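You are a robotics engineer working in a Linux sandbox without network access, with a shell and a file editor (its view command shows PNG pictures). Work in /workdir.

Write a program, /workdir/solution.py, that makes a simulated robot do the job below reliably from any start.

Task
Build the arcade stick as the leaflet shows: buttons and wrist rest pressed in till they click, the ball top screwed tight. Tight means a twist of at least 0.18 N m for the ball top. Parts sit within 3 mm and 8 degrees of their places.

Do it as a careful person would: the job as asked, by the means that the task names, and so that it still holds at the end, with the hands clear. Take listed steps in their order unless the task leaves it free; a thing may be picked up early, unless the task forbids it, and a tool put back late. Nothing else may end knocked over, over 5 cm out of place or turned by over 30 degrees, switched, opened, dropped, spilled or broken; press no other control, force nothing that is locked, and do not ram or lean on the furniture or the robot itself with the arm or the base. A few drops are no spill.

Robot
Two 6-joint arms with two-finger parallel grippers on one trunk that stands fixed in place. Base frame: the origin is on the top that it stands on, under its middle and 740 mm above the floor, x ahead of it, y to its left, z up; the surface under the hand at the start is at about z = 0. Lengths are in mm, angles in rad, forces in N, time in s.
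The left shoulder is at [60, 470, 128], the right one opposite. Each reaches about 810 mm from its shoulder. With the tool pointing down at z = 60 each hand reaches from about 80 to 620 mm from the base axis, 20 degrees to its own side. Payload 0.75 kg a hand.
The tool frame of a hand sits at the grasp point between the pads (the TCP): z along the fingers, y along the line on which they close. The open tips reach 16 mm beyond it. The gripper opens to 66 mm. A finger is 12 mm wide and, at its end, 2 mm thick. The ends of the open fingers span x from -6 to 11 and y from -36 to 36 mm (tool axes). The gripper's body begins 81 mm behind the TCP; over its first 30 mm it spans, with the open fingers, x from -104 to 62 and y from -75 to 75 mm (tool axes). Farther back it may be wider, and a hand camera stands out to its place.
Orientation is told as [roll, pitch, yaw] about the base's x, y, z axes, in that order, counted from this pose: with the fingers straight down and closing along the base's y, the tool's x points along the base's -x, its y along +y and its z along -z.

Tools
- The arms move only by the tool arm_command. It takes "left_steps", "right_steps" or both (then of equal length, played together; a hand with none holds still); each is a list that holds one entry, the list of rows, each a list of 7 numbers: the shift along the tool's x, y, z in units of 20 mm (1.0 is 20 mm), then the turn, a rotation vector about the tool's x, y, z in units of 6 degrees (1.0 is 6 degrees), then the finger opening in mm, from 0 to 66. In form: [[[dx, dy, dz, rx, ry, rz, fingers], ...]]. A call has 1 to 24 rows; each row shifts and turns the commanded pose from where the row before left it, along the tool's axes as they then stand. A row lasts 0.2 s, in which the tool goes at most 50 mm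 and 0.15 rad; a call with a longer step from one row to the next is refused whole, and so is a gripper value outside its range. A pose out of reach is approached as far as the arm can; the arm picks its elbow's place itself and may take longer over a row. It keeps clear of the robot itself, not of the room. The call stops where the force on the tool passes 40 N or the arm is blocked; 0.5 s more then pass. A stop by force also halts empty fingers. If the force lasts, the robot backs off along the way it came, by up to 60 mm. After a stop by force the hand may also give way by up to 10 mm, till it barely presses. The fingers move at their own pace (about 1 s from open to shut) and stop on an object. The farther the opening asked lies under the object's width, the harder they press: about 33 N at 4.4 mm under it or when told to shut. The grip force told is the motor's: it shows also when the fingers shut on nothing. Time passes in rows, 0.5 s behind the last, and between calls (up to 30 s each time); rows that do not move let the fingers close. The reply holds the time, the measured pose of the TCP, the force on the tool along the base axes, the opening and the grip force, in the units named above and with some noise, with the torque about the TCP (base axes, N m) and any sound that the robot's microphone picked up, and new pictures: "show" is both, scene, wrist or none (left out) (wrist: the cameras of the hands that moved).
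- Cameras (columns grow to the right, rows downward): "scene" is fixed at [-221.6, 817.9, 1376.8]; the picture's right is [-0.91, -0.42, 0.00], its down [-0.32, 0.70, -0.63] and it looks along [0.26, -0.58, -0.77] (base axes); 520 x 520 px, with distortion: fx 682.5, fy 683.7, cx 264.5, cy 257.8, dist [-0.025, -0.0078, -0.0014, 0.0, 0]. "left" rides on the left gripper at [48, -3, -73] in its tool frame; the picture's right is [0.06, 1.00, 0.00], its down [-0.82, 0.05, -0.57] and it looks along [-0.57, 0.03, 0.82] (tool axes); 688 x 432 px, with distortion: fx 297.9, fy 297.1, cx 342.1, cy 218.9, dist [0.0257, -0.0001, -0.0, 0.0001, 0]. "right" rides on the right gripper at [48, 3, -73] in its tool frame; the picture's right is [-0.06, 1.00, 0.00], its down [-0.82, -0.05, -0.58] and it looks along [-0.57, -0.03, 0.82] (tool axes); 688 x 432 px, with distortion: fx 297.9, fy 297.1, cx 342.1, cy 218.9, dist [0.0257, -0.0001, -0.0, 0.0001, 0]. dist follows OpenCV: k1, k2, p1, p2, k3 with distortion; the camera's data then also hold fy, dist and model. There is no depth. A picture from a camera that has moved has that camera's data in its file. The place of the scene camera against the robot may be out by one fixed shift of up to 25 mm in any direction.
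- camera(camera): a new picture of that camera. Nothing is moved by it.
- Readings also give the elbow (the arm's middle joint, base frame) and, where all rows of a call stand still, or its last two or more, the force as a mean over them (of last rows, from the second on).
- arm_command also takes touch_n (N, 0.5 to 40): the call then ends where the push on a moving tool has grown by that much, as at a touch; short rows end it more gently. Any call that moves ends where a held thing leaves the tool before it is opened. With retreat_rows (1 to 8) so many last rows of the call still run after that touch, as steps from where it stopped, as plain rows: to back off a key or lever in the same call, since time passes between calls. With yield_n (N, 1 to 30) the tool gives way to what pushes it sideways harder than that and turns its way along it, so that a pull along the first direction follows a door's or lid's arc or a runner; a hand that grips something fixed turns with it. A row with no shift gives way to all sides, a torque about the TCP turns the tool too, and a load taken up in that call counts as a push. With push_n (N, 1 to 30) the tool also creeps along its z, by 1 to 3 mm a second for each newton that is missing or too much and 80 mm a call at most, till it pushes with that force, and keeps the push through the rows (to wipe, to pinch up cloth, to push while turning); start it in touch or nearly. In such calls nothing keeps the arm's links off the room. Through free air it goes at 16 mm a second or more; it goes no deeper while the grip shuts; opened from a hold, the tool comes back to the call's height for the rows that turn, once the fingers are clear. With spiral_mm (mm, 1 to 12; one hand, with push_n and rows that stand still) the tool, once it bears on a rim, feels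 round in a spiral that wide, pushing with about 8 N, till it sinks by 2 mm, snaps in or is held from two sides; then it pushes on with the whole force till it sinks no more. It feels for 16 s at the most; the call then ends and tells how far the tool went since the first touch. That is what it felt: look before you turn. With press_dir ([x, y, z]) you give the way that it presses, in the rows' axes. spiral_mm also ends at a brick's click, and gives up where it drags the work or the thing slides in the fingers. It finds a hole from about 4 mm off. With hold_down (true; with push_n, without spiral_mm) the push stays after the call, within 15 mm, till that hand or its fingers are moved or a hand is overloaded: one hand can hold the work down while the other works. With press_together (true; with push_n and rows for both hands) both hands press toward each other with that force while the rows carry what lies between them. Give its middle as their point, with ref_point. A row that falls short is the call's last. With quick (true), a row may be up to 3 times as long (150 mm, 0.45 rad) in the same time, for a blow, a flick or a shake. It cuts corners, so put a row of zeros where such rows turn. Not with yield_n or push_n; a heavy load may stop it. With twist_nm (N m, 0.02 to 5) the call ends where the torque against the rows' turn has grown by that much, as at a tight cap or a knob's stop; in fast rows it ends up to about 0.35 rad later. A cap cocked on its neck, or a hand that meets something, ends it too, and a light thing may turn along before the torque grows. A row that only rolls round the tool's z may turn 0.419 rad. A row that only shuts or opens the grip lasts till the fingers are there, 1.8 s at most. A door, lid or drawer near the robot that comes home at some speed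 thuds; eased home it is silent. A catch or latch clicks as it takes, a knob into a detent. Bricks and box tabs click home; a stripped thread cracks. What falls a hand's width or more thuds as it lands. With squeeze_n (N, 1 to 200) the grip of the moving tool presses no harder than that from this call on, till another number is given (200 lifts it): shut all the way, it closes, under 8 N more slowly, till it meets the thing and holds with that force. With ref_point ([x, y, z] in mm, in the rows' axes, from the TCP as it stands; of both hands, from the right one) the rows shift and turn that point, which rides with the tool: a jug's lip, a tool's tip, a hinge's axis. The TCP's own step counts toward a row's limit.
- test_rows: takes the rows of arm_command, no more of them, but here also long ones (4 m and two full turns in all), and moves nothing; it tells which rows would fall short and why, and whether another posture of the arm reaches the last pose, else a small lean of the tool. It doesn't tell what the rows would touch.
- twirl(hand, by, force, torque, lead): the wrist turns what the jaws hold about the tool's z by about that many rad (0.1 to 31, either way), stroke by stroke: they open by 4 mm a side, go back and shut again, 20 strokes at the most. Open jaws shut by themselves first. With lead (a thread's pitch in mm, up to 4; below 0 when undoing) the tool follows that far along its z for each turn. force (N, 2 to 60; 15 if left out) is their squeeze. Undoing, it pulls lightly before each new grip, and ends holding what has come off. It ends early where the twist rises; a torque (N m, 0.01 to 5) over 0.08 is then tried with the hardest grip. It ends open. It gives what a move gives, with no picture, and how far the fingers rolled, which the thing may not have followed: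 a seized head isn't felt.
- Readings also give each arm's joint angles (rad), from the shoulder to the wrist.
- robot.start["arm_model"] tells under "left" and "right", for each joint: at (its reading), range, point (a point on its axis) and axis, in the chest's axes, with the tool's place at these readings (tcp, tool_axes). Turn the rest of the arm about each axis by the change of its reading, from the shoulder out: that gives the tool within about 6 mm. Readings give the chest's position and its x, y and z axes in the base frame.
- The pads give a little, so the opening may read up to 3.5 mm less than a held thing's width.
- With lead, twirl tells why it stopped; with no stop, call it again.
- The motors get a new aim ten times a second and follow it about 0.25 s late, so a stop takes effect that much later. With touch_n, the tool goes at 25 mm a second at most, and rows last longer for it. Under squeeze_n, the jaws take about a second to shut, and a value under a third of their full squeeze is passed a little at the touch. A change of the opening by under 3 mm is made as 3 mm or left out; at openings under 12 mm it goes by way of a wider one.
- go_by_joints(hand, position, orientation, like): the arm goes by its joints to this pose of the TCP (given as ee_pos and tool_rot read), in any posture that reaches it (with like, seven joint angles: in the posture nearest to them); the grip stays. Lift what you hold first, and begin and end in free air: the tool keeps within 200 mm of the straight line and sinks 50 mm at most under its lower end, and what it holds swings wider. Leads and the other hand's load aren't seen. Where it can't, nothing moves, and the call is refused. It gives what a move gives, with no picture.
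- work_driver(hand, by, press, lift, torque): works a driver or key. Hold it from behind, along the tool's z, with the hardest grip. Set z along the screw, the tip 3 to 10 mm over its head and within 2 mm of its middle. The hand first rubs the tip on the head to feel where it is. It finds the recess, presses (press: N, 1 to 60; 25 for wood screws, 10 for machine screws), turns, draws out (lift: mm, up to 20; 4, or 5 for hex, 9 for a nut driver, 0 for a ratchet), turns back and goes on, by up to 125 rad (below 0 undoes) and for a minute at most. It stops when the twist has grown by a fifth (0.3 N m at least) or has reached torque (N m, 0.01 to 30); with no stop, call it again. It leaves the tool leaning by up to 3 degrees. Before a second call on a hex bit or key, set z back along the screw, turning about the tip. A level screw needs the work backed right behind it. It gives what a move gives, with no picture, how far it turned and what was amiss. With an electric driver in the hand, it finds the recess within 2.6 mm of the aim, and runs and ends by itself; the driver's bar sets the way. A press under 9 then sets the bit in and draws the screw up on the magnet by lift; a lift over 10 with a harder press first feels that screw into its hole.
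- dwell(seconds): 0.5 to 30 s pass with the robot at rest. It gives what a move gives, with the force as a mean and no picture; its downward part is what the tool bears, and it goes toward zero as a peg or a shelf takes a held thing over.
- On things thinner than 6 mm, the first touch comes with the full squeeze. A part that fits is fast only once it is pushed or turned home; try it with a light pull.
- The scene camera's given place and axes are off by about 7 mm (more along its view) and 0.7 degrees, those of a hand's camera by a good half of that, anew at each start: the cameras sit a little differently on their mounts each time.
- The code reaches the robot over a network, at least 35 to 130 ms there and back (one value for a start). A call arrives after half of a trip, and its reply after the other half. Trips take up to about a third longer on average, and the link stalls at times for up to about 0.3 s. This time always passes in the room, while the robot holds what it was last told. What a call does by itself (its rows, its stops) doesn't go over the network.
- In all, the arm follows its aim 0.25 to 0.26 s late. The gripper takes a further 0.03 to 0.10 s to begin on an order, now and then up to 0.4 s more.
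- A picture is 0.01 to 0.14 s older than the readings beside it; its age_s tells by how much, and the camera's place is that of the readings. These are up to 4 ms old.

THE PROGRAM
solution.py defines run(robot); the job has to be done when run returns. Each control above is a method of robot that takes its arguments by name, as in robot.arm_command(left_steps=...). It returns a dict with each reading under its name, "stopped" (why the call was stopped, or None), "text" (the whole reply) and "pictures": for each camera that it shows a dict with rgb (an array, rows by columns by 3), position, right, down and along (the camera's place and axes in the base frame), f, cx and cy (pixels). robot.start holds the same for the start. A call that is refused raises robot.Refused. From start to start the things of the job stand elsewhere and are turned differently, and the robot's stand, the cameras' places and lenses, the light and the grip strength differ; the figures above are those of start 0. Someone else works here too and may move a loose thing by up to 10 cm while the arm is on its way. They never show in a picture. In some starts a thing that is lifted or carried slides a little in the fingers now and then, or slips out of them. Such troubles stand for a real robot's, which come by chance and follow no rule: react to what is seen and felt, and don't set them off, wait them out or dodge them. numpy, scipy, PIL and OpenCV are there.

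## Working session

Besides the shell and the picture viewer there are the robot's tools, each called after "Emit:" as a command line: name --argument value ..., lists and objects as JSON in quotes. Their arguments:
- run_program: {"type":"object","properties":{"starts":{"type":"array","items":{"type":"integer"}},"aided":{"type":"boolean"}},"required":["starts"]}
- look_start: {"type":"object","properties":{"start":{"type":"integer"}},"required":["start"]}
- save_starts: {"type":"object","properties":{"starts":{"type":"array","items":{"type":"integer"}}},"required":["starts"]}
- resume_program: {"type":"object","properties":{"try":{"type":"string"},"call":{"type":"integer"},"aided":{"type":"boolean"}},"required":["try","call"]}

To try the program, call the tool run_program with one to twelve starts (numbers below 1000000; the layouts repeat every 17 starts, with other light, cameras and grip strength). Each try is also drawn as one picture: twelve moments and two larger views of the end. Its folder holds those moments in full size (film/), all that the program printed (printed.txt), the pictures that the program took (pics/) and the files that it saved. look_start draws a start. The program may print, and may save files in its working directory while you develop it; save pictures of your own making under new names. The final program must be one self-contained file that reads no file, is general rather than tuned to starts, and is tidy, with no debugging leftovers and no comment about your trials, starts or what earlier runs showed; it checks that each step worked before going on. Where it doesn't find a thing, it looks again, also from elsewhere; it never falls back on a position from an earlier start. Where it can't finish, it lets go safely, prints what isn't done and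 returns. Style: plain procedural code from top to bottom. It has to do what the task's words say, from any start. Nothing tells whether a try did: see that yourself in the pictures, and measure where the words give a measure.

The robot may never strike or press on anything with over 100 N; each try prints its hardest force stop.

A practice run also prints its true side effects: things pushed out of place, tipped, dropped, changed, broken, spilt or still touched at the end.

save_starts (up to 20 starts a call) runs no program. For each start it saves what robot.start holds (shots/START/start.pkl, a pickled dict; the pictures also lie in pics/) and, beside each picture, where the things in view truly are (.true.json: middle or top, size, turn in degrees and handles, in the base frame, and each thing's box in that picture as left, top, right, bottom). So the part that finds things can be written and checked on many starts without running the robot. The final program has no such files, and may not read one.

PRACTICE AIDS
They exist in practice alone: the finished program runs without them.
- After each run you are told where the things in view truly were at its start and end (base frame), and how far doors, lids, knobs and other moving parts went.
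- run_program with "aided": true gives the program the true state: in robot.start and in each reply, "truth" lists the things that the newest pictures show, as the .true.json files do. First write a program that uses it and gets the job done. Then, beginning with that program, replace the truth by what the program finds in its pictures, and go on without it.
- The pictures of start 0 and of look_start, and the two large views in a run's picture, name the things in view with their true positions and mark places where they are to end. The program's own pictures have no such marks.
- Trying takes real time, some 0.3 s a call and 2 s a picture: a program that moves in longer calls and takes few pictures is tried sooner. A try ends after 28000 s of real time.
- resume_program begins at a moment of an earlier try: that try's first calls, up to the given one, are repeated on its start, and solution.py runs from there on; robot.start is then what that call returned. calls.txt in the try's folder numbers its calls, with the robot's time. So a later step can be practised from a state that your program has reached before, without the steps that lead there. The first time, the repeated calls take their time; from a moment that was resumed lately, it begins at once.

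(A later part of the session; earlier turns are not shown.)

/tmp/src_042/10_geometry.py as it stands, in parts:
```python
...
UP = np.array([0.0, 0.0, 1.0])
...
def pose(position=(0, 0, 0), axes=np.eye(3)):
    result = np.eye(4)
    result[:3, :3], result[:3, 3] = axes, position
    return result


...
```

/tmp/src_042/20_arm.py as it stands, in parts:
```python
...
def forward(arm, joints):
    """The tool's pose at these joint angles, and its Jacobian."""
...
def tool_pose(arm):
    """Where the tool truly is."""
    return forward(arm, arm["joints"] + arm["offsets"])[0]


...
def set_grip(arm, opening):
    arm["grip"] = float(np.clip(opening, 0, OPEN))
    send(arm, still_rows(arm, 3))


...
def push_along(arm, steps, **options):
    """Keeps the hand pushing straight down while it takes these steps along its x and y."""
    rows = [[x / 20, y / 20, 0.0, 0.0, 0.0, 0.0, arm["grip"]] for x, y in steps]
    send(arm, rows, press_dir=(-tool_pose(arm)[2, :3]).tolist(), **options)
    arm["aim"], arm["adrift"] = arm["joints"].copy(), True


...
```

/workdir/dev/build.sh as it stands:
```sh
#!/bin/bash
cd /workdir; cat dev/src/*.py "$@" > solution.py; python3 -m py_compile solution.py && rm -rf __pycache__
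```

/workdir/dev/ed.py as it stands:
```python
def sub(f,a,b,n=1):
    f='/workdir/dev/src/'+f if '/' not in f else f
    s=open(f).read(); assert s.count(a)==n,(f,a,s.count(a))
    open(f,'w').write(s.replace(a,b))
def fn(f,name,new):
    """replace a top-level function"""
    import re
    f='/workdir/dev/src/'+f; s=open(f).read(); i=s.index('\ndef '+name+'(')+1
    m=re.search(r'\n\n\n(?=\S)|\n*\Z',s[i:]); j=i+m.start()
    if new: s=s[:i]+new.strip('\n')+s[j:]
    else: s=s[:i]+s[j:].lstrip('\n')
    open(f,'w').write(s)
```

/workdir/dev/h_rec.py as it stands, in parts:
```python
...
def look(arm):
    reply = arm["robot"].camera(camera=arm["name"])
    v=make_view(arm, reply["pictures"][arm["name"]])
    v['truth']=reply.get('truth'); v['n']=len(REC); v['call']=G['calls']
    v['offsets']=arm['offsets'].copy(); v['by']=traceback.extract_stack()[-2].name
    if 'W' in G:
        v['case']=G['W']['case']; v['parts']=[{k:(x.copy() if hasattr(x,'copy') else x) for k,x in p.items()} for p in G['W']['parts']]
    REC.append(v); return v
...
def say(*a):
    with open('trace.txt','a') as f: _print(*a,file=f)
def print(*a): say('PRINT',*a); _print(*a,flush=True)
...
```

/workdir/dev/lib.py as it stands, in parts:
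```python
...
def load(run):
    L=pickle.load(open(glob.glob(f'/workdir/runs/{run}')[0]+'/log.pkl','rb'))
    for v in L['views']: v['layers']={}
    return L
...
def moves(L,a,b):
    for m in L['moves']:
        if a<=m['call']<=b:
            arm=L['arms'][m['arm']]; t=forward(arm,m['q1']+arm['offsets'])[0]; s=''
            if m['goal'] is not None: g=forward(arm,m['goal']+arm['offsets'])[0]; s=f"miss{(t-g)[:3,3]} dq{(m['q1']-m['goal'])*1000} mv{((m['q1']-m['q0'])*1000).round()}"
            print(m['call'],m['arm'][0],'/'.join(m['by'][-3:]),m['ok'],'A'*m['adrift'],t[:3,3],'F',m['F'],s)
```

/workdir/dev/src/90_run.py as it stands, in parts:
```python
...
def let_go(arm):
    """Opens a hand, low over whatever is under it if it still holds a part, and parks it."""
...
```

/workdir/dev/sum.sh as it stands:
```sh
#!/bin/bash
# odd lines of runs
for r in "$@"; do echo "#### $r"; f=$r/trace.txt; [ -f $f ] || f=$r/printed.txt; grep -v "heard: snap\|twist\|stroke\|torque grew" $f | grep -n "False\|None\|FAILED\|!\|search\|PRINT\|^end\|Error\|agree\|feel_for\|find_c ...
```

```bash
cd /workdir; grep -l "slipped\|left the tool" runs/*/trace.txt runs/*/printed.txt 2>/dev/null; grep -h "slipped\|left the tool" runs/*/trace.txt | cut -c1-200; grep -l "find_case_again" runs/*/trace.txt; ls runs | tr '\n' ' '; du -sh runs; df -h /workdir | tail -1
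```

```text
runs/036_start121/trace.txt
runs/041_start144/trace.txt
runs/029_start8/printed.txt
runs/031_start108/printed.txt
runs/036_start121/printed.txt
runs/041_start144/printed.txt
   ! 424 arm_command stopped in row 2 (right hand): the held thing left the tool; the commanded pose is now the measured one
 424/v50 feel_for_seat [336.7 -88.4  78.7] F[1.2 1.4 7.2] w22.3 the right tool went since the first touch: [-0.8, -3.5, -5.2] stopped in row 2 (right hand): the held thing left the tool; the commanded
   ! 425 arm_command stopped in row 8 (right hand): the held thing left the tool; the commanded pose is now the measured one
PRINT The dust disc slipped out of the fingers.
PRINT The dust disc slipped out of the fingers.
002_start1 003_start3 005_start9 006_start1 006_start12 007_start1 008_start1 009_start0 010_start0 010_start4 011_start0 011_start4 012_start1 012_start12 012_start13 012_start14 012_start2 012_start3 012_start5 012_start7 012_start8 012_start9 013_start3 014_start3 015_start1 016_start1 017_start1 018_start3 019_start3 020_start3 021_start3 022_start3 023_start3 024_start2 024_start7 025_start3 026_start3 027_start3 028_start5 028_start8 029_start8 030_start8 031_start102 031_start103 031_start106 031_start107 031_start108 031_start111 032_start107 033_start103 034_start108 035_start112 035_start123 036_start120 036_start121 036_start122 036_start124 036_start126 036_start127 036_start130 036_start131 036_start132 036_start133 036_start134 036_start135 037_start121 038_start121 039_start127 040_start138 040_start139 040_start141 040_start143 041_start144 041_start147 041_start148 041_start151 042_start153 042_start162 042_start163 042_start166 043_start166 044_start166 045_start154 045_start157 045_start159 045_start167 046_start169 046_start170 046_start174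 046_start183 6.8G	runs
/dev/vda        252G  8.6G   73G  11% /
```

Emit:
run_program --starts '[172,175,178,179]' --aided true

```text
start 172: the program ran to its end; ended at 934 s after 607 calls; force stops 0; side effects: none; picture: runs/047_start172/film.png
truly, at the start (base frame, mm): arcade stick case middle [324.0, -161.0, 44.0], turned -91.0 degrees; lever sleeve middle [193.0, -248.0, 13.0], turned 47.0 degrees; dust disc middle [324.0, -351.0, 28.0], turned -91.0 degrees; arcade button middle [222.0, 73.0, 12.0], turned -41.0 degrees; arcade button middle [148.0, -303.0, 12.0], turned 96.0 degrees; arcade button middle [81.0, -49.0, 12.0], turned -127.0 degrees; arcade button middle [134.0, -150.0, 12.0], turned -141.0 degrees; arcade button middle [150.0, 45.0, 12.0], turned -86.0 degrees; arcade button middle [458.0, -5.0, 12.0], turned 169.0 degrees; menu button middle [300.0, 119.0, 12.0], turned 104.0 degrees; menu button middle [379.0, 67.0, 12.0], turned -59.0 degrees; wrist rest middle [473.0, -162.0, 8.0], turned -95.0 degrees; ball top middle [439.0, -202.0, 17.0], turned -34.0 degrees; solid state drive middle [325.0, 232.0, 54.0], turned -90.0 degrees; peg holder middle [324.0, -351.0, 17.0], turned -91.0 degrees; solid state drive middle [325.0, 275.0, 54.0], turned -90.0 degrees
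truly, at the end (base frame, mm): arcade stick case middle [321.0, -162.0, 44.0], turned -90.0 degrees; lever sleeve middle [329.0, -84.0, 63.0], turned 91.0 degrees; dust disc middle [329.0, -85.0, 51.0], turned -111.0 degrees; arcade button middle [337.0, -182.0, 46.0], turned -114.0 degrees; arcade button middle [350.0, -216.0, 46.0], turned 111.0 degrees; arcade button middle [350.0, -253.0, 46.0], turned 156.0 degrees; arcade button middle [299.0, -176.0, 46.0], turned 178.0 degrees; arcade button middle [312.0, -211.0, 46.0], turned -113.0 degrees; arcade button middle [312.0, -248.0, 46.0], turned -114.0 degrees; menu button middle [388.0, -117.0, 46.0], turned 95.0 degrees; menu button middle [388.0, -154.0, 46.0], turned -5.0 degrees; wrist rest middle [255.0, -161.0, 54.0], turned -90.0 degrees; ball top middle [329.0, -84.0, 93.0], turned -144.0 degrees; memory bar middle [285.0, 365.0, 31.0], turned -90.0 degrees; thumb nut middle [277.0, 318.0, 29.0], turned -90.0 degrees; solid state drive middle [325.0, 275.0, 54.0], turned -90.0 degrees
The arcade stick is built.

start 175: the program ran to its end; ended at 1046 s after 652 calls; force stops 0; side effects: none; picture: runs/047_start175/film.png
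truly, at the start (base frame, mm): arcade stick case middle [208.0, -194.0, 44.0], turned -170.0 degrees; lever sleeve middle [450.0, -146.0, 13.0], turned 126.0 degrees; dust disc middle [291.0, -387.0, 28.0], turned -93.0 degrees; arcade button middle [206.0, 116.0, 12.0], turned -7.0 degrees; arcade button middle [353.0, 62.0, 12.0], turned -24.0 degrees; arcade button middle [395.0, -206.0, 12.0], turned 156.0 degrees; arcade button middle [464.0, 90.0, 12.0], turned -9.0 degrees; arcade button middle [427.0, 173.0, 12.0], turned 15.0 degrees; arcade button middle [242.0, 21.0, 12.0], turned -110.0 degrees; menu button middle [306.0, 131.0, 12.0], turned -117.0 degrees; menu button middle [347.0, -49.0, 12.0], turned -121.0 degrees; wrist rest middle [487.0, -127.0, 8.0], turned -91.0 degrees; ball top middle [337.0, -478.0, 17.0], turned -13.0 degrees; solid state drive middle [325.0, 232.0, 54.0], turned -90.0 degrees; peg holder middle [291.0, -387.0, 17.0], turned -93.0 degrees; solid state drive middle [325.0, 275.0, 54.0], turned -90.0 degrees
truly, at the end (base frame, mm): arcade stick case middle [208.0, -195.0, 44.0], turned -170.0 degrees; lever sleeve middle [286.0, -190.0, 63.0], turned 128.0 degrees; dust disc middle [286.0, -191.0, 51.0], turned -53.0 degrees; arcade button middle [158.0, -196.0, 46.0], turned -49.0 degrees; arcade button middle [122.0, -202.0, 46.0], turned -112.0 degrees; arcade button middle [123.0, -240.0, 46.0], turned 174.0 degrees; arcade button middle [190.0, -176.0, 46.0], turned -6.0 degrees; arcade button middle [191.0, -214.0, 46.0], turned 116.0 degrees; arcade button middle [160.0, -234.0, 46.0], turned -126.0 degrees; menu button middle [263.0, -253.0, 46.0], turned -132.0 degrees; menu button middle [227.0, -260.0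, 46.0], turned -136.0 degrees; wrist rest middle [196.0, -130.0, 54.0], turned -170.0 degrees; ball top middle [286.0, -190.0, 93.0], turned 121.0 degrees; memory bar middle [285.0, 405.0, 31.0], turned -90.0 degrees; memory bar middle [285.0, 365.0, 31.0], turned -90.0 degrees; thumb nut middle [277.0, 318.0, 29.0], turned -90.0 degrees
The arcade stick is built.

start 178: the program ran to its end; ended at 982 s after 626 calls; force stops 0; side effects: none; picture: runs/047_start178/film.png
truly, at the start (base frame, mm): arcade stick case middle [283.0, -155.0, 44.0], turned 5.0 degrees; lever sleeve middle [431.0, -198.0, 6.0], turned -84.0 degrees; dust disc middle [308.0, -327.0, 28.0], turned -81.0 degrees; arcade button middle [103.0, -26.0, 12.0], turned -15.0 degrees; arcade button middle [565.0, 109.0, 12.0], turned -149.0 degrees; arcade button middle [207.0, 48.0, 12.0], turned -103.0 degrees; arcade button middle [140.0, 42.0, 12.0], turned -113.0 degrees; arcade button middle [118.0, 154.0, 12.0], turned -46.0 degrees; arcade button middle [290.0, 47.0, 12.0], turned -84.0 degrees; menu button middle [330.0, 106.0, 12.0], turned -51.0 degrees; menu button middle [446.0, 35.0, 12.0], turned 71.0 degrees; wrist rest middle [457.0, -150.0, 8.0], turned -87.0 degrees; ball top middle [385.0, -401.0, 16.0], turned 93.0 degrees; peg holder middle [308.0, -327.0, 17.0], turned -81.0 degrees; solid state drive middle [325.0, 232.0, 54.0], turned -90.0 degrees; processor middle [240.0, 255.0, 28.0], turned -90.0 degrees
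truly, at the end (base frame, mm): arcade stick case middle [283.0, -156.0, 44.0], turned 5.0 degrees; lever sleeve middle [204.0, -155.0, 63.0], turned 41.0 degrees; dust disc middle [204.0, -155.0, 51.0], turned -67.0 degrees; arcade button middle [301.0, -139.0, 46.0], turned 93.0 degrees; arcade button middle [369.0, -157.0, 46.0], turned -180.0 degrees; arcade button middle [371.0, -119.0, 46.0], turned 35.0 degrees; arcade button middle [299.0, -177.0, 46.0], turned -145.0 degrees; arcade button middle [332.0, -160.0, 46.0], turned 14.0 degrees; arcade button middle [334.0, -122.0, 46.0], turned -70.0 degrees; menu button middle [232.0, -93.0, 46.0], turned -128.0 degrees; menu button middle [269.0, -90.0, 46.0], turned -17.0 degrees; wrist rest middle [288.0, -222.0, 54.0], turned 5.0 degrees; ball top middle [204.0, -155.0, 93.0], turned 83.0 degrees; memory bar middle [285.0, 405.0, 31.0], turned -90.0 degrees; memory bar middle [285.0, 365.0, 31.0], turned -90.0 degrees; solid state drive middle [325.0, 275.0, 54.0], turned -90.0 degrees
The arcade stick is built.

start 179: the program ran to its end; ended at 985 s after 632 calls; force stops 0; side effects: none; picture: runs/047_start179/film.png
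truly, at the start (base frame, mm): arcade stick case middle [289.0, -146.0, 44.0], turned 86.0 degrees; lever sleeve middle [400.0, -393.0, 13.0], turned 177.0 degrees; dust disc middle [200.0, -343.0, 28.0], turned -94.0 degrees; arcade button middle [225.0, 41.0, 12.0], turned -65.0 degrees; arcade button middle [90.0, 30.0, 12.0], turned 45.0 degrees; arcade button middle [104.0, -156.0, 12.0], turned 25.0 degrees; arcade button middle [178.0, 104.0, 12.0], turned 100.0 degrees; arcade button middle [368.0, 87.0, 12.0], turned 7.0 degrees; arcade button middle [150.0, -59.0, 12.0], turned -86.0 degrees; menu button middle [437.0, 73.0, 12.0], turned -174.0 degrees; menu button middle [441.0, 119.0, 12.0], turned 171.0 degrees; wrist rest middle [451.0, -182.0, 8.0], turned -92.0 degrees; ball top middle [469.0, -312.0, 17.0], turned -105.0 degrees; solid state drive middle [325.0, 232.0, 54.0], turned -90.0 degrees; solid state drive middle [325.0, 275.0, 54.0], turned -90.0 degrees; processor middle [240.0, 255.0, 28.0], turned -90.0 degrees
truly, at the end (base frame, mm): arcade stick case middle [289.0, -146.0, 44.0], turned 86.0 degrees; lever sleeve middle [274.0, -223.0, 63.0], turned -152.0 degrees; dust disc middle [274.0, -223.0, 51.0], turned -49.0 degrees; arcade button middle [300.0, -98.0, 46.0], turned -141.0 degrees; arcade button middle [303.0, -61.0, 46.0], turned 153.0 degrees; arcade button middle [311.0, -134.0, 46.0], turned -66.0 degrees; arcade button middle [265.0, -53.0, 46.0], turned -35.0 degrees; arcade button middle [274.0, -125.0, 46.0], turned -27.0 degrees; arcade button middle [263.0, -90.0, 46.0], turned -146.0 degrees; menu button middle [218.0, -186.0, 46.0], turned -177.0 degrees; menu button middle [221.0, -149.0, 46.0], turned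 -113.0 degrees; wrist rest middle [354.0, -151.0, 54.0], turned 86.0 degrees; ball top middle [275.0, -223.0, 93.0], turned -40.0 degrees; memory bar middle [285.0, 405.0, 31.0], turned -90.0 degrees; memory bar middle [285.0, 365.0, 31.0], turned -90.0 degrees; thumb nut middle [277.0, 318.0, 29.0], turned -90.0 degrees
The arcade stick is built.
```

```bash
cd /workdir; N=22 dev/sum.sh runs/047*; grep -h slide_in runs/047*/trace.txt
```

```text
#### runs/047_start172
19: 101/v21 lower False [ 0.2  0.4 14.4  0.1 -0.   0. ] F[-1.7 -1.9  8.8]
20: 102/v21 feel_for_seat [ 389.8 -157.3   67.3] F[ 0.3 -1.9  9.1] w25.5 the right tool went since the first touch: [-0.7, 0.2, -0.1]
21: 105/v21 install False
23: 111/v23 search [ 390.  -158.3   46.4]z[0.0, 0.0, 1.0]
106: 358/v44 lower False [ 0.4  1.3  2.9  0.3 -0.2  0.2] F[-0.7  0.3 14.5]
139: 459/v52 pick False w66.0 None
206: 474/v54 lower False [ 0.8  0.8  0.7  0.3 -0.3  0.2] F[-1.1 -1.1  6.6]
226: 522/v62 lower False [-0.1  2.1 10.9  0.5 -0.2 -0. ] F[ 0.4 -0.1  8. ]
227: 529/v62 lower False [-0.3 -0.4  6.6 -0.1  0.   0.2] F[-1.4 -2.2 11.1]
233:PRINT The arcade stick is built.
234:end 607 933.6 458
#### runs/047_start175
115: 372/v46 lower False [ 1.  -0.2  1.8  0.2  0.1  0.2] F[ 1.3 -0.1  9.2]
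139: 451/v52 lower False [-0.4 -0.3 25.6  0.2  0.1  0.1] F[-1.2 -1.9  7.4]
140:   ! 452 arm_command stopped in row 2 (right hand): it sank and bears again, or is held from two sides; the commanded pose is now the measured one
141: 452/v52 feel_for_seat [ 286.2 -182.6   66. ] F[-0.9 -0.7  5.8] w34.3 the right tool went since the first touch: [-0.2, -0.6, -20.7] stopped in row 2 (right hand): it
150: 459/v54 pick False w66.0 None
163: 478/v57 pick False w65.5 None
251: 570/v76 lower False [-0.2 -0.3  6.   0.4 -0.2  0.2] F[-1.9 -3.3 16. ]
257:PRINT The arcade stick is built.
258:end 652 1046.0 495
#### runs/047_start178
4: 41/v17 pick False w65.9 None
19: 79/v21 pick False w65.9 None
25: 100/v23 lower False [ 0.5  0.6 14.7 -0.1 -0.3  0.3] F[-1.8 -0.6  7.6]
26:   ! 101 arm_command stopped in row 2 (right hand): it sank and bears again, or is held from two sides; the commanded pose is now the measured one
27: 101/v23 feel_for_seat [276.6 -92.2  68.9] F[-2.4 -2.6  8.2] w25.6 the right tool went since the first touch: [-0.2, -0.5, -6.6] stopped in row 2 (right hand): it sank
116: 354/v46 see_case None
119: 367/v47 lower False [ 0.3  1.2  4.   0.2 -0.1 -0.4] F[-0.5  0.8 11.4]
126:== 9 sleeve call 389 t583 None
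128: 409/v57 search [ 441.7 -208.6    6.4]z[1.0, 0.04, 0.0]
130: 411/v58 travel FAILED right [ 490.7 -206.4   52.5]z[-0.3, -0.01, -0.96]
131: 411/v58 look_closely None
132: 411/v58 pick False w65.9 None
134: 417/v60 search [ 442.8 -208.7    6.1]z[1.0, 0.04, 0.0]
141: 432/v62 lower False [-0.4 -0.7 -0.1 -0.  -0.1  0.1] F[0.7 2.2 9.4]
182: 550/v76 lower False [-0.5 -0.1  6.9 -0.  -0.1  0. ] F[-1.1 -2.3 15.8]
188:PRINT The arcade stick is built.
189:end 626 982.4 484
#### runs/047_start179
73: 265/v35 lower False [ 0.2  0.7 14.7  0.2 -0.2 -0.1] F[-1.1 -1.9  7.6]
74:   ! 266 arm_command stopped in row 2 (right hand): it sank and bears again, or is held from two sides; the commanded pose is now the measured one
75: 266/v35 feel_for_seat [ 313.8 -130.1   66.8] F[-1.6 -1.9  7. ] w31.5 the right tool went since the first touch: [-0.2, -0.1, -9.2] stopped in row 2 (right hand): it s
110: 367/v44 see_case None
113: 376/v45 lower False [ 0.6  0.3  2.7  0.1 -0.1 -0.1] F[-2.1 -1.7  7.5]
146: 473/v53 pick False w65.7 None
175: 489/v55 lower False [-0.6 -0.2  0.6  0.1 -0.  -0.2] F[-3.1 -0.7  6.4]
179: 497/v56 pick False w65.5 None
190: 516/v61 install False
193: 522/v62 lower False [ 0.8 -0.   0.9 -0.2 -0.2 -0. ] F[-1.  -0.2  7. ]
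206: 554/v68 lower False [-0.3 -0.5  5.9 -0.1  0.1  0.1] F[-3.7 -5.1 11.5]
212:PRINT The arcade stick is built.
213:end 632 985.3 475
 363/v44 slide_in [ 258.2 -159.7   70.4] F[-3.1 -6.8  5.6] w28.0 
 377/v46 slide_in [ 197.7 -125.2   66.7] F[-4.8 -4.6  4.6] w27.8 
 373/v47 slide_in [ 290.3 -226.7   67.6] F[6.8 1.4 3.1] w27.8 
 382/v45 slide_in [ 354.2 -151.1   69.1] F[3.1 6.9 4.6] w27.9 
```

```bash
cd /workdir; sed -n '14,28p' runs/047_start172/trace.txt | cut -c1-200; echo; sed -n '136,228p' runs/047_start172/trace.txt | cut -c1-150 | grep -v "plan_grasp"; echo;  sed -n '146,252p' runs/047_start175/trace.txt | cut -c1-150 | uniq -f1 | awk '!/plan_grasp/ || (++n%10==1)'
```

```text
== 1 green menu button call 77 t130 [380.8  62.2  12.1]z[0.0, 0.0, 1.0]
 77/v19 plan_grasp right [  0. -17.  60.] 47.00
 80/v20 look_closely [381.6  62.1  12.3]z[0.0, 0.0, 1.0]
 85/v20 pick True w25.5 [ 5.6  0.  14.4]z[-0.3, -0.0, -0.95]
 89/v21 measure_hold [ 6.   0.  14.4]z[-0.29, -0.0, -0.96]
 89/v21 see_case [ 0.4  0.1 -0.1] [0.2 0.1 0. ]
 101/v21 lower False [ 0.2  0.4 14.4  0.1 -0.   0. ] F[-1.7 -1.9  8.8]
 102/v21 feel_for_seat [ 389.8 -157.3   67.3] F[ 0.3 -1.9  9.1] w25.5 the right tool went since the first touch: [-0.7, 0.2, -0.1]
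 105/v21 install False
 111/v23 follow_case False
 111/v23 search [ 390.  -158.3   46.4]z[0.0, 0.0, 1.0]
 115/v24 see_case [-0.1 -0.1 -0.1] [ 0.3  0.2 -0.2]
 115/v24 is_seated True
   ! 124 arm_command heard: snap
 125/v24 press True

 427/v49 pick True w34.0 [ 3.6  0.  12. ]z[-0.0, -0.0, -1.0]
 430/v50 measure_hold [ 4.9  0.  11.7]z[0.0, -0.0, -1.0]
 430/v50 see_case [ 0.  -0.   0.2] [ 0.   0.3 -0.1]
 452/v50 lower True [-0.4 -1.3  7.8 -0.2  0.1  0.1] F[0.5 0.2 1.1]
 454/v50 install True
 456/v51 see_case [-0.  -0.3  0. ] [ 0.1  0.3 -0.1]
 456/v51 is_seated True
 456/v51 make_fast True
== 11 ball top call 456 t653 [ 438.2 -207.3   15.9]z[0.0, 0.0, 1.0]
 459/v52 find_hole 0.3019488 [ 1.  -0.1  0. ]
 459/v52 look_closely [ 432.5 -206.9   16.8]z[-0.99, 0.09, -0.04]
 459/v52 pick False w66.0 None
 461/v53 find_hole 0.9879694 [ 1.  -0.1 -0. ]
 461/v53 look_closely [ 432.6 -206.7   17.2]z[-1.0, 0.08, 0.04]
 466/v53 pick True w32.5 [0.3 0.  5.7]z[-0.97, 0.01, 0.26]
 467/v54 measure_hold [ 0.7 -0.1  6. ]z[-0.97, 0.01, 0.26]
 467/v54 plan_setting [134.8 -97.7  22.4]z[0.59, 0.34, -0.73]
 474/v54 lower False [ 0.8  0.8  0.7  0.3 -0.3  0.2] F[-1.1 -1.1  6.6]
 481/v55 find_hole 0.00 None
 481/v55 look_closely [135.1 -95.8  17.3]z[0.63, 0.43, 0.64]
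 486/v55 pick True w33.0 [0.2 0.  7.4]z[-0.41, 0.04, -0.91]
 487/v56 measure_hold [ 0.2 -0.   7. ]z[-0.41, 0.04, -0.91]
 487/v56 plan_setting [138.3 -98.7  22.7]z[-0.04, 0.41, -0.91]
 491/v56 lower True [-0.2  0.8  1.3  0.1 -0.1  0.1] F[ 1.  -0.4  4.6]
 496/v57 find_hole 0.00 None
 496/v57 look_closely [138.3 -95.1  16.1]z[-0.0, -0.0, 1.0]
 502/v57 pick True w33.0 [0.5 0.  6.4]z[-0.0, 0.0, -1.0]
 505/v58 measure_hold [1.3 0.1 4.5]z[-0.0, 0.0, -1.0]
 505/v58 find_hole 0.00 None

 436/v52 measure_hold [ 2.7  0.  10.3]z[-0.0, -0.0, -1.0]
 436/v52 see_case [0.3 0.2 0.5] [-0.3  0.3 -0. ]
 451/v52 lower False [-0.4 -0.3 25.6  0.2  0.1  0.1] F[-1.2 -1.9  7.4]
   ! 452 arm_command stopped in row 2 (right hand): it sank and bears again, or is held from two sides; the commanded pose is now the measured one
 452/v52 feel_for_seat [ 286.2 -182.6   66. ] F[-0.9 -0.7  5.8] w34.3 the right tool went since the first touch: [-0.2, -0.6, -20.7] stopped in row 2 
 455/v52 install True
 457/v53 see_case [0.3 0.3 0.4] [-0.2  0.2  0. ]
 457/v53 is_seated True
 457/v53 make_fast True
== 11 ball top call 457 t680 [ 339.9 -474.7   16.5]z[0.0, 0.0, 1.0]
 457/v53 plan_grasp right [0. 0. 0.] 54.27
 459/v54 find_hole 1.4868348 [-0.3  0.5  0.8]
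 459/v54 look_closely [ 340.3 -473.7   16.6]z[0.32, -0.47, -0.82]
 459/v54 pick False w66.0 None
 461/v55 find_hole 1.2290072 [-0.3  0.5  0.8]
 461/v55 look_closely [ 339.8 -473.5   17.8]z[0.32, -0.47, -0.82]
 466/v55 pick True w32.6 [0.7 0.  6.3]z[0.57, 0.0, 0.82]
 467/v56 measure_hold [ 1.5 -0.   5.6]z[0.57, 0.0, 0.82]
 467/v56 plan_setting [ 478.2 -434.4   20.5]z[-0.59, 0.34, -0.73]
 471/v56 lower True [-0.  -0.1  1.4  0.2 -0.1  0.2] F[-3.2  0.   6. ]
 478/v57 find_hole 0.00 None
 478/v57 look_closely [ 461.3 -428.2   18. ]z[-0.45, 0.36, -0.82]
 478/v57 pick False w65.5 None
 482/v58 find_hole 0.51704264 [ 0.4 -0.4  0.8]
 482/v58 look_closely [ 461.  -428.    17.6]z[-0.43, 0.39, -0.82]
 488/v58 pick True w32.6 [-0.5  0.   5.9]z[-0.98, -0.03, 0.21]
 489/v59 measure_hold [ 0.5 -0.1  5.4]z[-0.98, -0.03, 0.21]
 489/v59 plan_grasp right [  0.   9. -62.] 54.25
 489/v59 plan_grasp right [ -0.  17. -32.] 54.25
 489/v59 plan_grasp right [   0.   -9. -152.] 54.25
 489/v59 plan_grasp right [ 0.  9. 58.] 54.25
 489/v59 plan_grasp right [  0.  17. 118.] 54.25
 489/v59 plan_grasp right [  0.  17. 118.] 54.25
 489/v59 plan_setting [ 471.2 -430.2   21.7]z[0.59, -0.34, -0.73]
 495/v59 lower True [ 0.  -0.5  0.9 -0.3  0.   0.4] F[-1.5 -0.3  4.2]
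 502/v60 find_hole 0.00 None
 502/v60 look_closely [ 474.7 -431.1   16.8]z[0.75, -0.4, 0.52]
 509/v60 pick True w33.1 [0.5 0.  8.6]z[-0.66, 0.06, -0.75]
 510/v61 measure_hold [ 0.7 -0.1  7.7]z[-0.66, 0.06, -0.75]
 510/v61 plan_setting [ 469.8 -430.    22.5]z[0.6, -0.28, -0.75]
 514/v61 lower True [-0.2  0.   1.3  0.2 -0.1 -0.1] F[-0.7 -1.1  3.4]
 537/v70 follow_case True
 539/v71 find_hole 0.00 None
 539/v71 look_closely [ 473.8 -431.7   16.1]z[0.0, 0.0, 1.0]
 546/v71 pick True w33.1 [-1.5  0.   6.7]z[0.0, -0.0, -1.0]
 549/v72 measure_hold [-0.7  0.2  5.2]z[0.0, -0.0, -1.0]
```

```bash
cd /workdir; cat > /tmp/a.py <<'E'
exec(open('/workdir/dev/lib.py').read())
L=load('047_start172')
moves(L,100,108)
for r in sorted(glob.glob('/workdir/runs/04*/log.pkl')):
    name=r.split('/')[-2]; L=load(name); M=L.get('moves') or []; arm=L['arms']['right']
    for i,m in enumerate(M):
        if 'feel_for_seat' in m['by']:
            P=[forward(arm,k['q1']+arm['offsets'])[0][:3,3] for k in M[i:i+3]]
            print(name,m['call'],P[0],P[1]-P[0],P[2]-P[1],[k['by'][-1] for k in M[i+1:i+3]])
E
python3 /tmp/a.py | cut -c1-170; sed -n '175,194p' runs/047_start179/trace.txt | cut -c1-150
```

```text
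100 r g/lower/move True  [ 391.  -157.9   76.1] F [ 1.  -0.1  1.2] miss[0.5 0.3 1. ] dq[ 0.1 -0.5 -3.  -0.8  1.6  2.2] mv[-1.  2. -0.  3.  1. -3.]
101 r g/lower/move True  [ 390.7 -157.8   75.6] F [-1.7 -1.9  8.8] miss[0.2 0.4 2.5] dq[-0.2 -2.6 -4.4  1.   5.6  0.2] mv[-0.  0.  2.  3. -1. -4.]
102 r g/feel_for_seat/push_along True  [ 389.8 -157.3   67.3] F [ 0.3 -1.9  9.1] 
103 r install/insert/set_grip True A [ 385.3 -149.6   67.3] F [-1.1 -7.2  8.5] 
104 r insert/withdraw/move True A [ 372.5 -132.3  108.9] F [ 0.7 -0.3 -2.5] miss[-12.8  17.4   1.5] dq[ 42.9  -0.6  -1.4  13.1 -13.6  -2.9] mv[ 43. -49. -69.  -2.  96.  3
106 r g/travel/move True  [ 296.9 -440.5  245. ] F [ 1.7  0.4 -1.8] miss[-3.1 -0.5 -5. ] dq[ -3.2  -8.7  23.8   3.1 -11.2  -1.6] mv[-579. -732.  368. -309.  429. 1605.]
107 l g/travel/move True  [367.5  45.2 162.4] F [-6.3  5.1 -1.9] miss[ 2.5 -1.1  0.7] dq[ -0.8  19.4 -38.   -0.8  19.8   8.4] mv[  469.  1141. -1127.   451.   137.  1104.
040_start138 66 [ 396.1 -110.4   77. ] [ 0.9  1.8 28.7] [-1.  -1.4 17.3] ['move', 'move']
040_start138 144 [ 391.1 -158.5   68.4] [-0.2  0.5  0.1] [ 2.   2.  47.4] ['set_grip', 'move']
040_start141 418 [ 286.7 -180.3   78.2] [0. 0. 0.] [ 2.   1.6 72.2] ['set_grip', 'move']
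041_start144 559 [ 215.5 -155.9   67.1] [-1.5  1.1  0.3] [ 2.1  1.6 72.5] ['set_grip', 'move']
041_start148 208 [ 227.7 -194.2   68.2] [-0.2  0.7  0.4] [ 1.2  2.4 42.9] ['set_grip', 'move']
041_start151 467 [311.2 -88.3  65.8] [ 0.5  0.5 -0.1] [ 2.1  2.  72.6] ['set_grip', 'move']
042_start153 437 [ 233.5 -203.2   67.1] [-0.3  0.2 -0. ] [ 0.2 -0.5 66.3] ['set_grip', 'move']
042_start162 449 [ 274.8 -216.    66.6] [ 2.2 -0.6  0.4] [-2.1  0.6 61.3] ['set_grip', 'move']
045_start159 62 [ 376.9 -110.4   77.1] [ 0.6  2.1 38. ] [-236.2 -120.2  -29.6] ['move', 'move']
045_start167 465 [ 319.8 -141.8   66.4] [-1.3  0.9  0.2] [ 1.2  2.3 69. ] ['set_grip', 'move']
046_start183 465 [336.2 -78.2  66.2] [-0.9  0.9 -0.1] [ 1.1  1.3 69.6] ['set_grip', 'move']
047_start172 102 [ 389.8 -157.3   67.3] [-4.5  7.6  0.1] [-12.8  17.4  41.5] ['set_grip', 'move']
047_start175 452 [ 286.2 -182.6   66. ] [-0.4  0.3  0.1] [ 1.1  1.2 68.8] ['set_grip', 'move']
047_start178 101 [276.6 -92.2  68.9] [0.  0.1 0.1] [ 0.3  2.1 44.2] ['set_grip', 'move']
047_start179 266 [ 313.8 -130.1   66.8] [ 0.1 -0.   0.1] [ 0.2  2.6 46.6] ['set_grip', 'move']
 483/v55 plan_grasp right [ 0. 26. 88.] 54.26
 483/v55 plan_grasp right [ 0. 26. 58.] 54.26
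 483/v55 plan_grasp right [ 0. 26. 88.] 54.26
 483/v55 plan_grasp right [   0.  -26. -152.] 54.26
 483/v55 plan_grasp right [-0. 17. 58.] 54.26
 483/v55 plan_grasp right [  0. -26. -32.] 54.26
 483/v55 plan_grasp right [  0.  26. 118.] 54.26
 483/v55 plan_grasp right [  0.  34. 148.] 54.26
 483/v55 plan_setting [ 358.1 -434.5   21.7]z[-0.59, 0.34, -0.73]
 489/v55 lower False [-0.6 -0.2  0.6  0.1 -0.  -0.2] F[-3.1 -0.7  6.4]
 492/v55 plan_grasp right [  0.  34. 148.] 54.26
 497/v56 find_hole 0.00 None
 497/v56 look_closely [ 359.3 -438.6   17.3]z[-0.61, 0.3, 0.73]
 497/v56 pick False w65.5 None
 497/v56 plan_grasp right [  0. -43. -26.] 54.23
 499/v57 find_hole 0.00 None
 499/v57 look_closely [ 360.2 -438.8   18.1]z[-0.57, 0.29, 0.77]
 505/v57 pick True w32.8 [-1.   0.   5.9]z[-0.05, 0.0, -1.0]
 508/v58 measure_hold [-1.5 -0.1  4.9]z[-0.05, 0.0, -1.0]
 508/v58 find_hole 0.00 None
```

```bash
cd /workdir; cat > /tmp/e.py <<'E'
exec(open('/workdir/dev/ed.py').read())
fn('80_build.py','feel_for_seat','''
def feel_for_seat(arm):
    """Pushes a part that bears on a rim down; where it does not give, the hand feels round for the seat."""
    before = tool_pose(arm)[2, 3]
    push_along(arm, [(0, 0)] * 4, push_n=8)
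    if before - tool_pose(arm)[2, 3] > 3:
        push_along(arm, [(0, 0)] * 6, push_n=8)
    else:
        push_along(arm, [(0, 0)] * 2, push_n=8, spiral_mm=4)
''')
E
python3 /tmp/e.py; cat > dev/h_drop.py <<'E'

# ---- dev: drop parts on purpose
RNG=np.random.default_rng(int(time.time()*1000)%100000+os.getpid())
_travel2=travel
def drop(arm,mode):
    say('DROP',mode,tool_pose(arm)[:3,3]); g=arm['grip']; set_grip(arm,arm['width']+7); set_grip(arm,0)
def travel(W,arm,goal,part=None):
    mode=None
    if part is not None and part['hold'] is not None and not part.get('dropped'):
        part['dropped']=True; mode=RNG.choice(['start','mid','mid','end',None])
        if part['kind']=='ball top' and mode in('mid','end'): mode='start'
    if mode=='start': drop(arm,mode)
    if mode=='mid':
        s=RNG.uniform(0.3,0.8); p=s*goal[:3,3]+(1-s)*tool_pose(arm)[:3,3]; p[2]=max(goal[2,3],100)
        _travel2(W,arm,pose(p,goal[:3,:3]),part); drop(arm,mode)
    ok=_travel2(W,arm,goal,part)
    if mode=='end': drop(arm,mode)
    if mode:
        v=look(arm); say('TRUTH',[(t['centre'],t['tilt']) for t in v['truth'] if part['kind'] in t['name'] and abs(t['centre'][2]-46)>0.5 and (t['tilt']>3 or t['centre'][2]>20 or np.hypot(*(t['centre'][:2]-tool_pose(arm)[:2,3]))<150)])
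    return ok
_build_in2=build_in
def build_in(W,p):
    try: _build_in2(W,p)
    except (Unfinished,KeyError) as e:
        say('GAVE UP',p['name'],e); G['since']=G['calls']
        for a in (W['right'],W['left']): let_go(a)
        p['hold']=None
E
dev/build.sh dev/h_rec.py dev/h_drop.py
```

```text
(no output)
```

Emit:
run_program --starts '[171,173,180]' --aided true

```text
start 171: the program ran to its end; ended at 1248 s after 832 calls; force stops 0; side effects: none; picture: runs/048_start171/film.png
truly, at the start (base frame, mm): arcade stick case middle [267.0, -155.0, 44.0], turned -89.0 degrees; lever sleeve middle [319.0, -327.0, 13.0], turned 133.0 degrees; dust disc middle [294.0, -390.0, 28.0], turned -62.0 degrees; arcade button middle [128.0, 25.0, 12.0], turned 14.0 degrees; arcade button middle [416.0, 53.0, 12.0], turned -150.0 degrees; arcade button middle [369.0, 115.0, 12.0], turned 174.0 degrees; arcade button middle [203.0, 22.0, 12.0], turned 77.0 degrees; arcade button middle [307.0, 172.0, 12.0], turned 129.0 degrees; arcade button middle [272.0, 44.0, 12.0], turned 30.0 degrees; menu button middle [148.0, 138.0, 12.0], turned -100.0 degrees; menu button middle [470.0, 142.0, 12.0], turned -42.0 degrees; wrist rest middle [439.0, -151.0, 8.0], turned -103.0 degrees; ball top middle [449.0, -297.0, 16.0], turned -145.0 degrees; peg holder middle [294.0, -390.0, 17.0], turned -62.0 degrees; solid state drive middle [325.0, 232.0, 54.0], turned -90.0 degrees; solid state drive middle [325.0, 275.0, 54.0], turned -90.0 degrees
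truly, at the end (base frame, mm): arcade stick case middle [266.0, -157.0, 44.0], turned -88.0 degrees; lever sleeve middle [294.0, -138.0, 57.0], turned -5.0 degrees; dust disc middle [272.0, -78.0, 51.0], turned -12.0 degrees; arcade button middle [259.0, -206.0, 46.0], turned 45.0 degrees; arcade button middle [260.0, -243.0, 46.0], turned -137.0 degrees; arcade button middle [244.0, -171.0, 46.0], turned 111.0 degrees; arcade button middle [298.0, -247.0, 46.0], turned 82.0 degrees; arcade button middle [282.0, -176.0, 46.0], turned -80.0 degrees; arcade button middle [297.0, -210.0, 46.0], turned 170.0 degrees; menu button middle [331.0, -110.0, 46.0], turned -130.0 degrees; menu button middle [332.0, -147.0, 46.0], turned 112.0 degrees; wrist rest middle [200.0, -158.0, 54.0], turned -88.0 degrees; ball top middle [271.0, -78.0, 93.0], turned -159.0 degrees; memory bar middle [285.0, 405.0, 31.0], turned -90.0 degrees; memory bar middle [285.0, 365.0, 31.0], turned -90.0 degrees; peg holder middle [292.0, -391.0, 17.0], turned -62.0 degrees
The white menu button slipped out of the fingers.
The green menu button slipped out of the fingers.
The blue arcade button slipped out of the fingers.
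The yellow arcade button slipped out of the fingers.
The red arcade button slipped out of the fingers.
The red arcade button slipped out of the fingers.
The sleeve slipped out of the fingers.
The arcade stick is built.

start 173: the program ran to its end; ended at 1730 s after 1129 calls; force stops 0; side effects: none; picture: runs/048_start173/film.png
truly, at the start (base frame, mm): arcade stick case middle [310.0, -150.0, 44.0], turned -90.0 degrees; dust disc middle [312.0, -372.0, 28.0], turned -110.0 degrees; arcade button middle [448.0, 20.0, 12.0], turned -73.0 degrees; arcade button middle [154.0, -133.0, 12.0], turned -10.0 degrees; arcade button middle [160.0, -19.0, 12.0], turned -60.0 degrees; arcade button middle [346.0, 40.0, 12.0], turned -177.0 degrees; arcade button middle [295.0, 115.0, 12.0], turned 42.0 degrees; arcade button middle [377.0, 109.0, 12.0], turned 118.0 degrees; menu button middle [439.0, -54.0, 12.0], turned 1.0 degrees; menu button middle [146.0, 138.0, 12.0], turned -163.0 degrees; wrist rest middle [459.0, -252.0, 8.0], turned -95.0 degrees; ball top middle [433.0, -196.0, 17.0], turned -111.0 degrees; peg holder middle [312.0, -372.0, 17.0], turned -110.0 degrees; solid state drive middle [325.0, 232.0, 54.0], turned -90.0 degrees; solid state drive middle [325.0, 275.0, 54.0], turned -90.0 degrees; processor middle [240.0, 255.0, 28.0], turned -90.0 degrees
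truly, at the end (base frame, mm): arcade stick case middle [308.0, -150.0, 44.0], turned -89.0 degrees; lever sleeve middle [314.0, -72.0, 63.0], turned 22.0 degrees; dust disc middle [315.0, -73.0, 51.0], turned -77.0 degrees; arcade button middle [301.0, -199.0, 46.0], turned 19.0 degrees; arcade button middle [339.0, -203.0, 46.0], turned 58.0 degrees; arcade button middle [339.0, -240.0, 46.0], turned 37.0 degrees; arcade button middle [286.0, -164.0, 46.0], turned -17.0 degrees; arcade button middle [324.0, -170.0, 46.0], turned 45.0 degrees; arcade button middle [301.0, -236.0, 46.0], turned 108.0 degrees; menu button middle [374.0, -104.0, 46.0], turned 138.0 degrees; menu button middle [374.0, -141.0, 46.0], turned -119.0 degrees; wrist rest middle [242.0, -151.0, 54.0], turned -89.0 degrees; ball top middle [314.0, -72.0, 93.0], turned -70.0 degrees; memory bar middle [285.0, 405.0, 31.0], turned -90.0 degrees; memory bar middle [285.0, 365.0, 31.0], turned -90.0 degrees; thumb nut middle [277.0, 318.0, 29.0], turned -90.0 degrees
The blue arcade button slipped out of the fingers.
The yellow arcade button slipped out of the fingers.
The red arcade button slipped out of the fingers.
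The red arcade button slipped out of the fingers.
The blue arcade button slipped out of the fingers.
The yellow arcade button slipped out of the fingers.
The dust disc slipped out of the fingers.
The ball top slipped out of the fingers.
The arcade stick is built.

start 180: the program ran to its end; ended at 1540 s after 962 calls; force stops 0; side effects: none; picture: runs/048_start180/film.png
truly, at the start (base frame, mm): arcade stick case middle [233.0, -146.0, 44.0], turned 6.0 degrees; lever sleeve middle [245.0, -308.0, 13.0], turned -74.0 degrees; dust disc middle [293.0, -384.0, 28.0], turned -90.0 degrees; arcade button middle [359.0, 54.0, 12.0], turned 6.0 degrees; arcade button middle [93.0, 71.0, 12.0], turned -75.0 degrees; arcade button middle [419.0, 131.0, 12.0], turned 67.0 degrees; arcade button middle [459.0, -24.0, 12.0], turned -54.0 degrees; arcade button middle [191.0, 94.0, 12.0], turned -69.0 degrees; arcade button middle [341.0, 138.0, 12.0], turned -103.0 degrees; menu button middle [278.0, 60.0, 12.0], turned 104.0 degrees; menu button middle [488.0, 179.0, 12.0], turned -97.0 degrees; wrist rest middle [455.0, -173.0, 8.0], turned -91.0 degrees; ball top middle [482.0, -288.0, 16.0], turned -18.0 degrees; solid state drive middle [325.0, 232.0, 54.0], turned -90.0 degrees; solid state drive middle [325.0, 275.0, 54.0], turned -90.0 degrees; processor middle [240.0, 255.0, 28.0], turned -90.0 degrees
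truly, at the end (base frame, mm): arcade stick case middle [231.0, -149.0, 44.0], turned 7.0 degrees; lever sleeve middle [152.0, -150.0, 63.0], turned 94.0 degrees; dust disc middle [152.0, -150.0, 51.0], turned -90.0 degrees; arcade button middle [249.0, -131.0, 46.0], turned 19.0 degrees; arcade button middle [317.0, -147.0, 46.0], turned 17.0 degrees; arcade button middle [318.0, -109.0, 46.0], turned 145.0 degrees; arcade button middle [247.0, -169.0, 46.0], turned -49.0 degrees; arcade button middle [280.0, -151.0, 46.0], turned 94.0 degrees; arcade button middle [281.0, -113.0, 46.0], turned 69.0 degrees; menu button middle [178.0, -88.0, 46.0], turned 94.0 degrees; menu button middle [215.0, -83.0, 46.0], turned 168.0 degrees; wrist rest middle [238.0, -215.0, 54.0], turned 7.0 degrees; ball top middle [152.0, -150.0, 93.0], turned -80.0 degrees; memory bar middle [285.0, 365.0, 31.0], turned -90.0 degrees; thumb nut middle [277.0, 318.0, 29.0], turned -90.0 degrees; solid state drive middle [325.0, 275.0, 54.0], turned -90.0 degrees
The white menu button slipped out of the fingers.
The green menu button slipped out of the fingers.
The red arcade button slipped out of the fingers.
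The blue arcade button slipped out of the fingers.
The yellow arcade button slipped out of the fingers.
The wrist rest slipped out of the fingers.
The sleeve slipped out of the fingers.
The dust disc slipped out of the fingers.
The ball top slipped out of the fingers.
The arcade stick is built.
```

```bash
cd /workdir; for r in runs/048*; do echo "### $r"; grep "^==\|DROP\|TRUTH\|GAVE\|search\|^end\|passed its" $r/trace.txt | cut -c1-150 | sed 's/z\[0.0, 0.0, 1.0\]//'; done
```

```text
### runs/048_start171
== 0 white menu button call 39 t64 [151.8 135.   12.5]
DROP start [154.8 136.1  52.9]
TRUTH []
 87/v34 search [147.  132.4  12.5]
== 1 green menu button call 122 t195 [474.3 139.7  11.5]
DROP end [140.9 -48.2  55.9]
TRUTH [([133.0, -44.0, 12.0], 0)]
 148/v42 search [139.1 -46.   12. ]
== 2 blue arcade button call 187 t291 [311.1 168.5  11.6]
DROP mid [178.3  -0.7  97.2]
TRUTH [([128.0, 25.0, 12.0], 0), ([203.0, 22.0, 12.0], 0), ([168.0, 3.0, 12.0], 0)]
 238/v60 search [173.9   0.3  13.2]
== 3 yellow arcade button call 273 t419 [276.6  40.4  13. ]
DROP mid [ 299.6 -158.1  101.4]
TRUTH [([307.0, -117.0, 62.0], 180)]
 302/v71 search [ 312.3 -119.8   61.6]z[0.0, 0.0, -1.0]
 331/v77 search [ 428.8 -436.3   15.2]z[-0.85, 0.51, 0.12]
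== 4 red arcade button call 389 t594 [208.2  19.   12.6]
DROP end [ 303.2 -247.2   93.3]
TRUTH [([299.0, -246.0, 47.0], 0)]
== 5 red arcade button call 417 t634 [372.2 111.7  11.6]
DROP mid [301.5 -46.  100.4]
TRUTH [([297.0, -43.0, 62.0], 0)]
 449/v93 search [303.2 -45.5  62.5]
== 6 blue arcade button call 488 t729 [134.   21.7  13.8]
== 7 yellow arcade button call 538 t800 [420.9  49.8  11.5]
== 8 wrist rest call 576 t852 [ 444.8 -153.8    8. ]
DROP mid [ 270.  -152.6  102.4]
TRUTH [([203.0, -154.0, 70.0], 18)]
== 9 sleeve call 651 t953 [ 323.6 -330.3   13.2]
DROP mid [ 293.9 -138.5  128.5]
TRUTH [([296.0, -138.0, 57.0], 90)]
== 10 dust disc call 671 t985 [ 298.  -392.7   28.6]
== 11 ball top call 709 t1032 [ 454.3 -300.7   15.8]
end 832 1248.5 571
### runs/048_start173
== 0 white menu button call 39 t65 [437.  -52.6  11.9]
== 1 green menu button call 76 t127 [144.4 137.3  12.2]
== 2 blue arcade button call 116 t184 [445.3  21.7  12. ]
DROP mid [409.4 -35.5  98.3]
TRUTH [([431.0, -160.0, 16.0], 82)]
 146/v30 search [ 429.7 -161.6   16.1]z[0.78, -0.62, 0.12]
== 3 yellow arcade button call 267 t393 [ 153.4 -134.7   12.5]
DROP mid [ 297.  -185.4   99.8]
TRUTH [([298.0, -190.0, 62.0], 0)]
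 295/v60 search [ 298.1 -190.    63.5]
== 4 red arcade button call 327 t474 [157.7 -20.4  12.3]
DROP mid [ 262.1 -140.5  100.3]
TRUTH [([262.0, -143.0, 62.0], 0)]
 378/v81 search [ 261.5 -144.1   62.2]
== 5 red arcade button call 409 t591 [343.8  40.   11.4]
DROP start [343.7  40.8  56.6]
TRUTH [([403.0, 16.0, 12.0], 180)]
 460/v102 search [400.5  17.2  11.4]z[0.0, 0.0, -1.0]
== 6 blue arcade button call 538 t803 [ 493.9 -430.3   15.1]z[0.82, -0.56, 0.12]
 570/v122 search [ 493.9 -429.9   15.4]z[0.88, -0.45, 0.12]
DROP mid [ 496.9 -428.9   98. ]
TRUTH [([468.0, -417.0, 12.0], 0)]
 593/v127 search [ 470.4 -415.    11.7]
== 7 yellow arcade button call 629 t941 [374.7 109.5  10.6]
DROP mid [346.6 -21.   97.9]
TRUTH []
 681/v148 search [344.6   0.1  12.1]
== 8 wrist rest call 733 t1096 [ 458.7 -249.9    8. ]
== 9 sleeve call 777 t1157 [ 487.1 -169.1   12.4]
== 10 dust disc call 817 t1211 [ 316.9 -376.5   18.2]
DROP end [317.8 -66.9 111.3]
TRUTH [([317.0, -70.0, 74.0], 46)]
GAVE UP dust disc the dust disc was not found
== 11 ball top call 971 t1454 [ 430.1 -195.3   15.8]
DROP start [ 431.5 -196.5   50.2]
TRUTH []
 1012/v235 search [ 430.9 -196.9   15.3]
end 1129 1729.6 815
### runs/048_start180
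== 0 white menu button call 39 t67 [275.5  62.4  13.2]
 48/v20 search [344.3  14.7  12.8]
DROP start [344.4  17.2  58.9]
TRUTH []
 77/v28 search [345.7  15.5  12.3]
== 1 green menu button call 110 t185 [483.8 183.7  12.2]
DROP mid [319.3  81.5 102.3]
TRUTH [([317.0, 85.0, 12.0], 0)]
 135/v36 search [314.3  88.4  12.4]
== 2 blue arcade button call 168 t276 [356.5  57.5  12.7]
== 3 yellow arcade button call 207 t329 [337.6 140.7  11.8]
== 4 red arcade button call 237 t376 [415.3 134.8  12. ]
== 5 red arcade button call 291 t465 [457.2 -19.6  12.8]
DROP mid [ 311.4 -118.1  101.1]
TRUTH [([290.0, -168.0, 62.0], 180)]
 321/v58 search [ 289.4 -165.6   61.8]z[0.0, 0.0, -1.0]
== 6 blue arcade button call 418 t686 [188.6  95.8  12.5]
DROP mid [246.  -53.7 100.4]
TRUTH [([249.0, -57.0, 62.0], 0)]
 468/v86 search [247.3 -55.3  62.3]
== 7 yellow arcade button call 505 t813 [90.6 71.1 12.3]
DROP end [ 317.2 -137.4   92.2]
TRUTH [([318.0, -146.0, 57.0], 36)]
== 8 wrist rest call 553 t885 [ 455.4 -168.1    8. ]
DROP mid [ 302.1 -197.    97.7]
TRUTH [([298.0, -201.0, 58.0], 0)]
 582/v101 search [ 296.9 -191.4   58. ]
== 9 sleeve call 633 t1000 [ 246.8 -305.9   13.2]
DROP mid [ 185.1 -194.7  130. ]
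TRUTH [([179.0, -163.0, 57.0], 90)]
 682/v123 search [ 178.5 -161.6   56.1]z[-0.15, 0.99, 0.0]
== 10 dust disc call 740 t1159 [ 294.7 -381.    29.3]
DROP mid [ 209.8 -233.6  113.7]
TRUTH [([244.0, -264.0, 1.0], 0)]
 768/v136 search [ 244.6 -261.7    0.8]
== 11 ball top call 814 t1266 [ 484.1 -283.3   16.4]
DROP start [ 482.5 -282.2   51.7]
TRUTH []
 854/v154 search [ 483.4 -283.9   16.3]
end 962 1540.2 711
```

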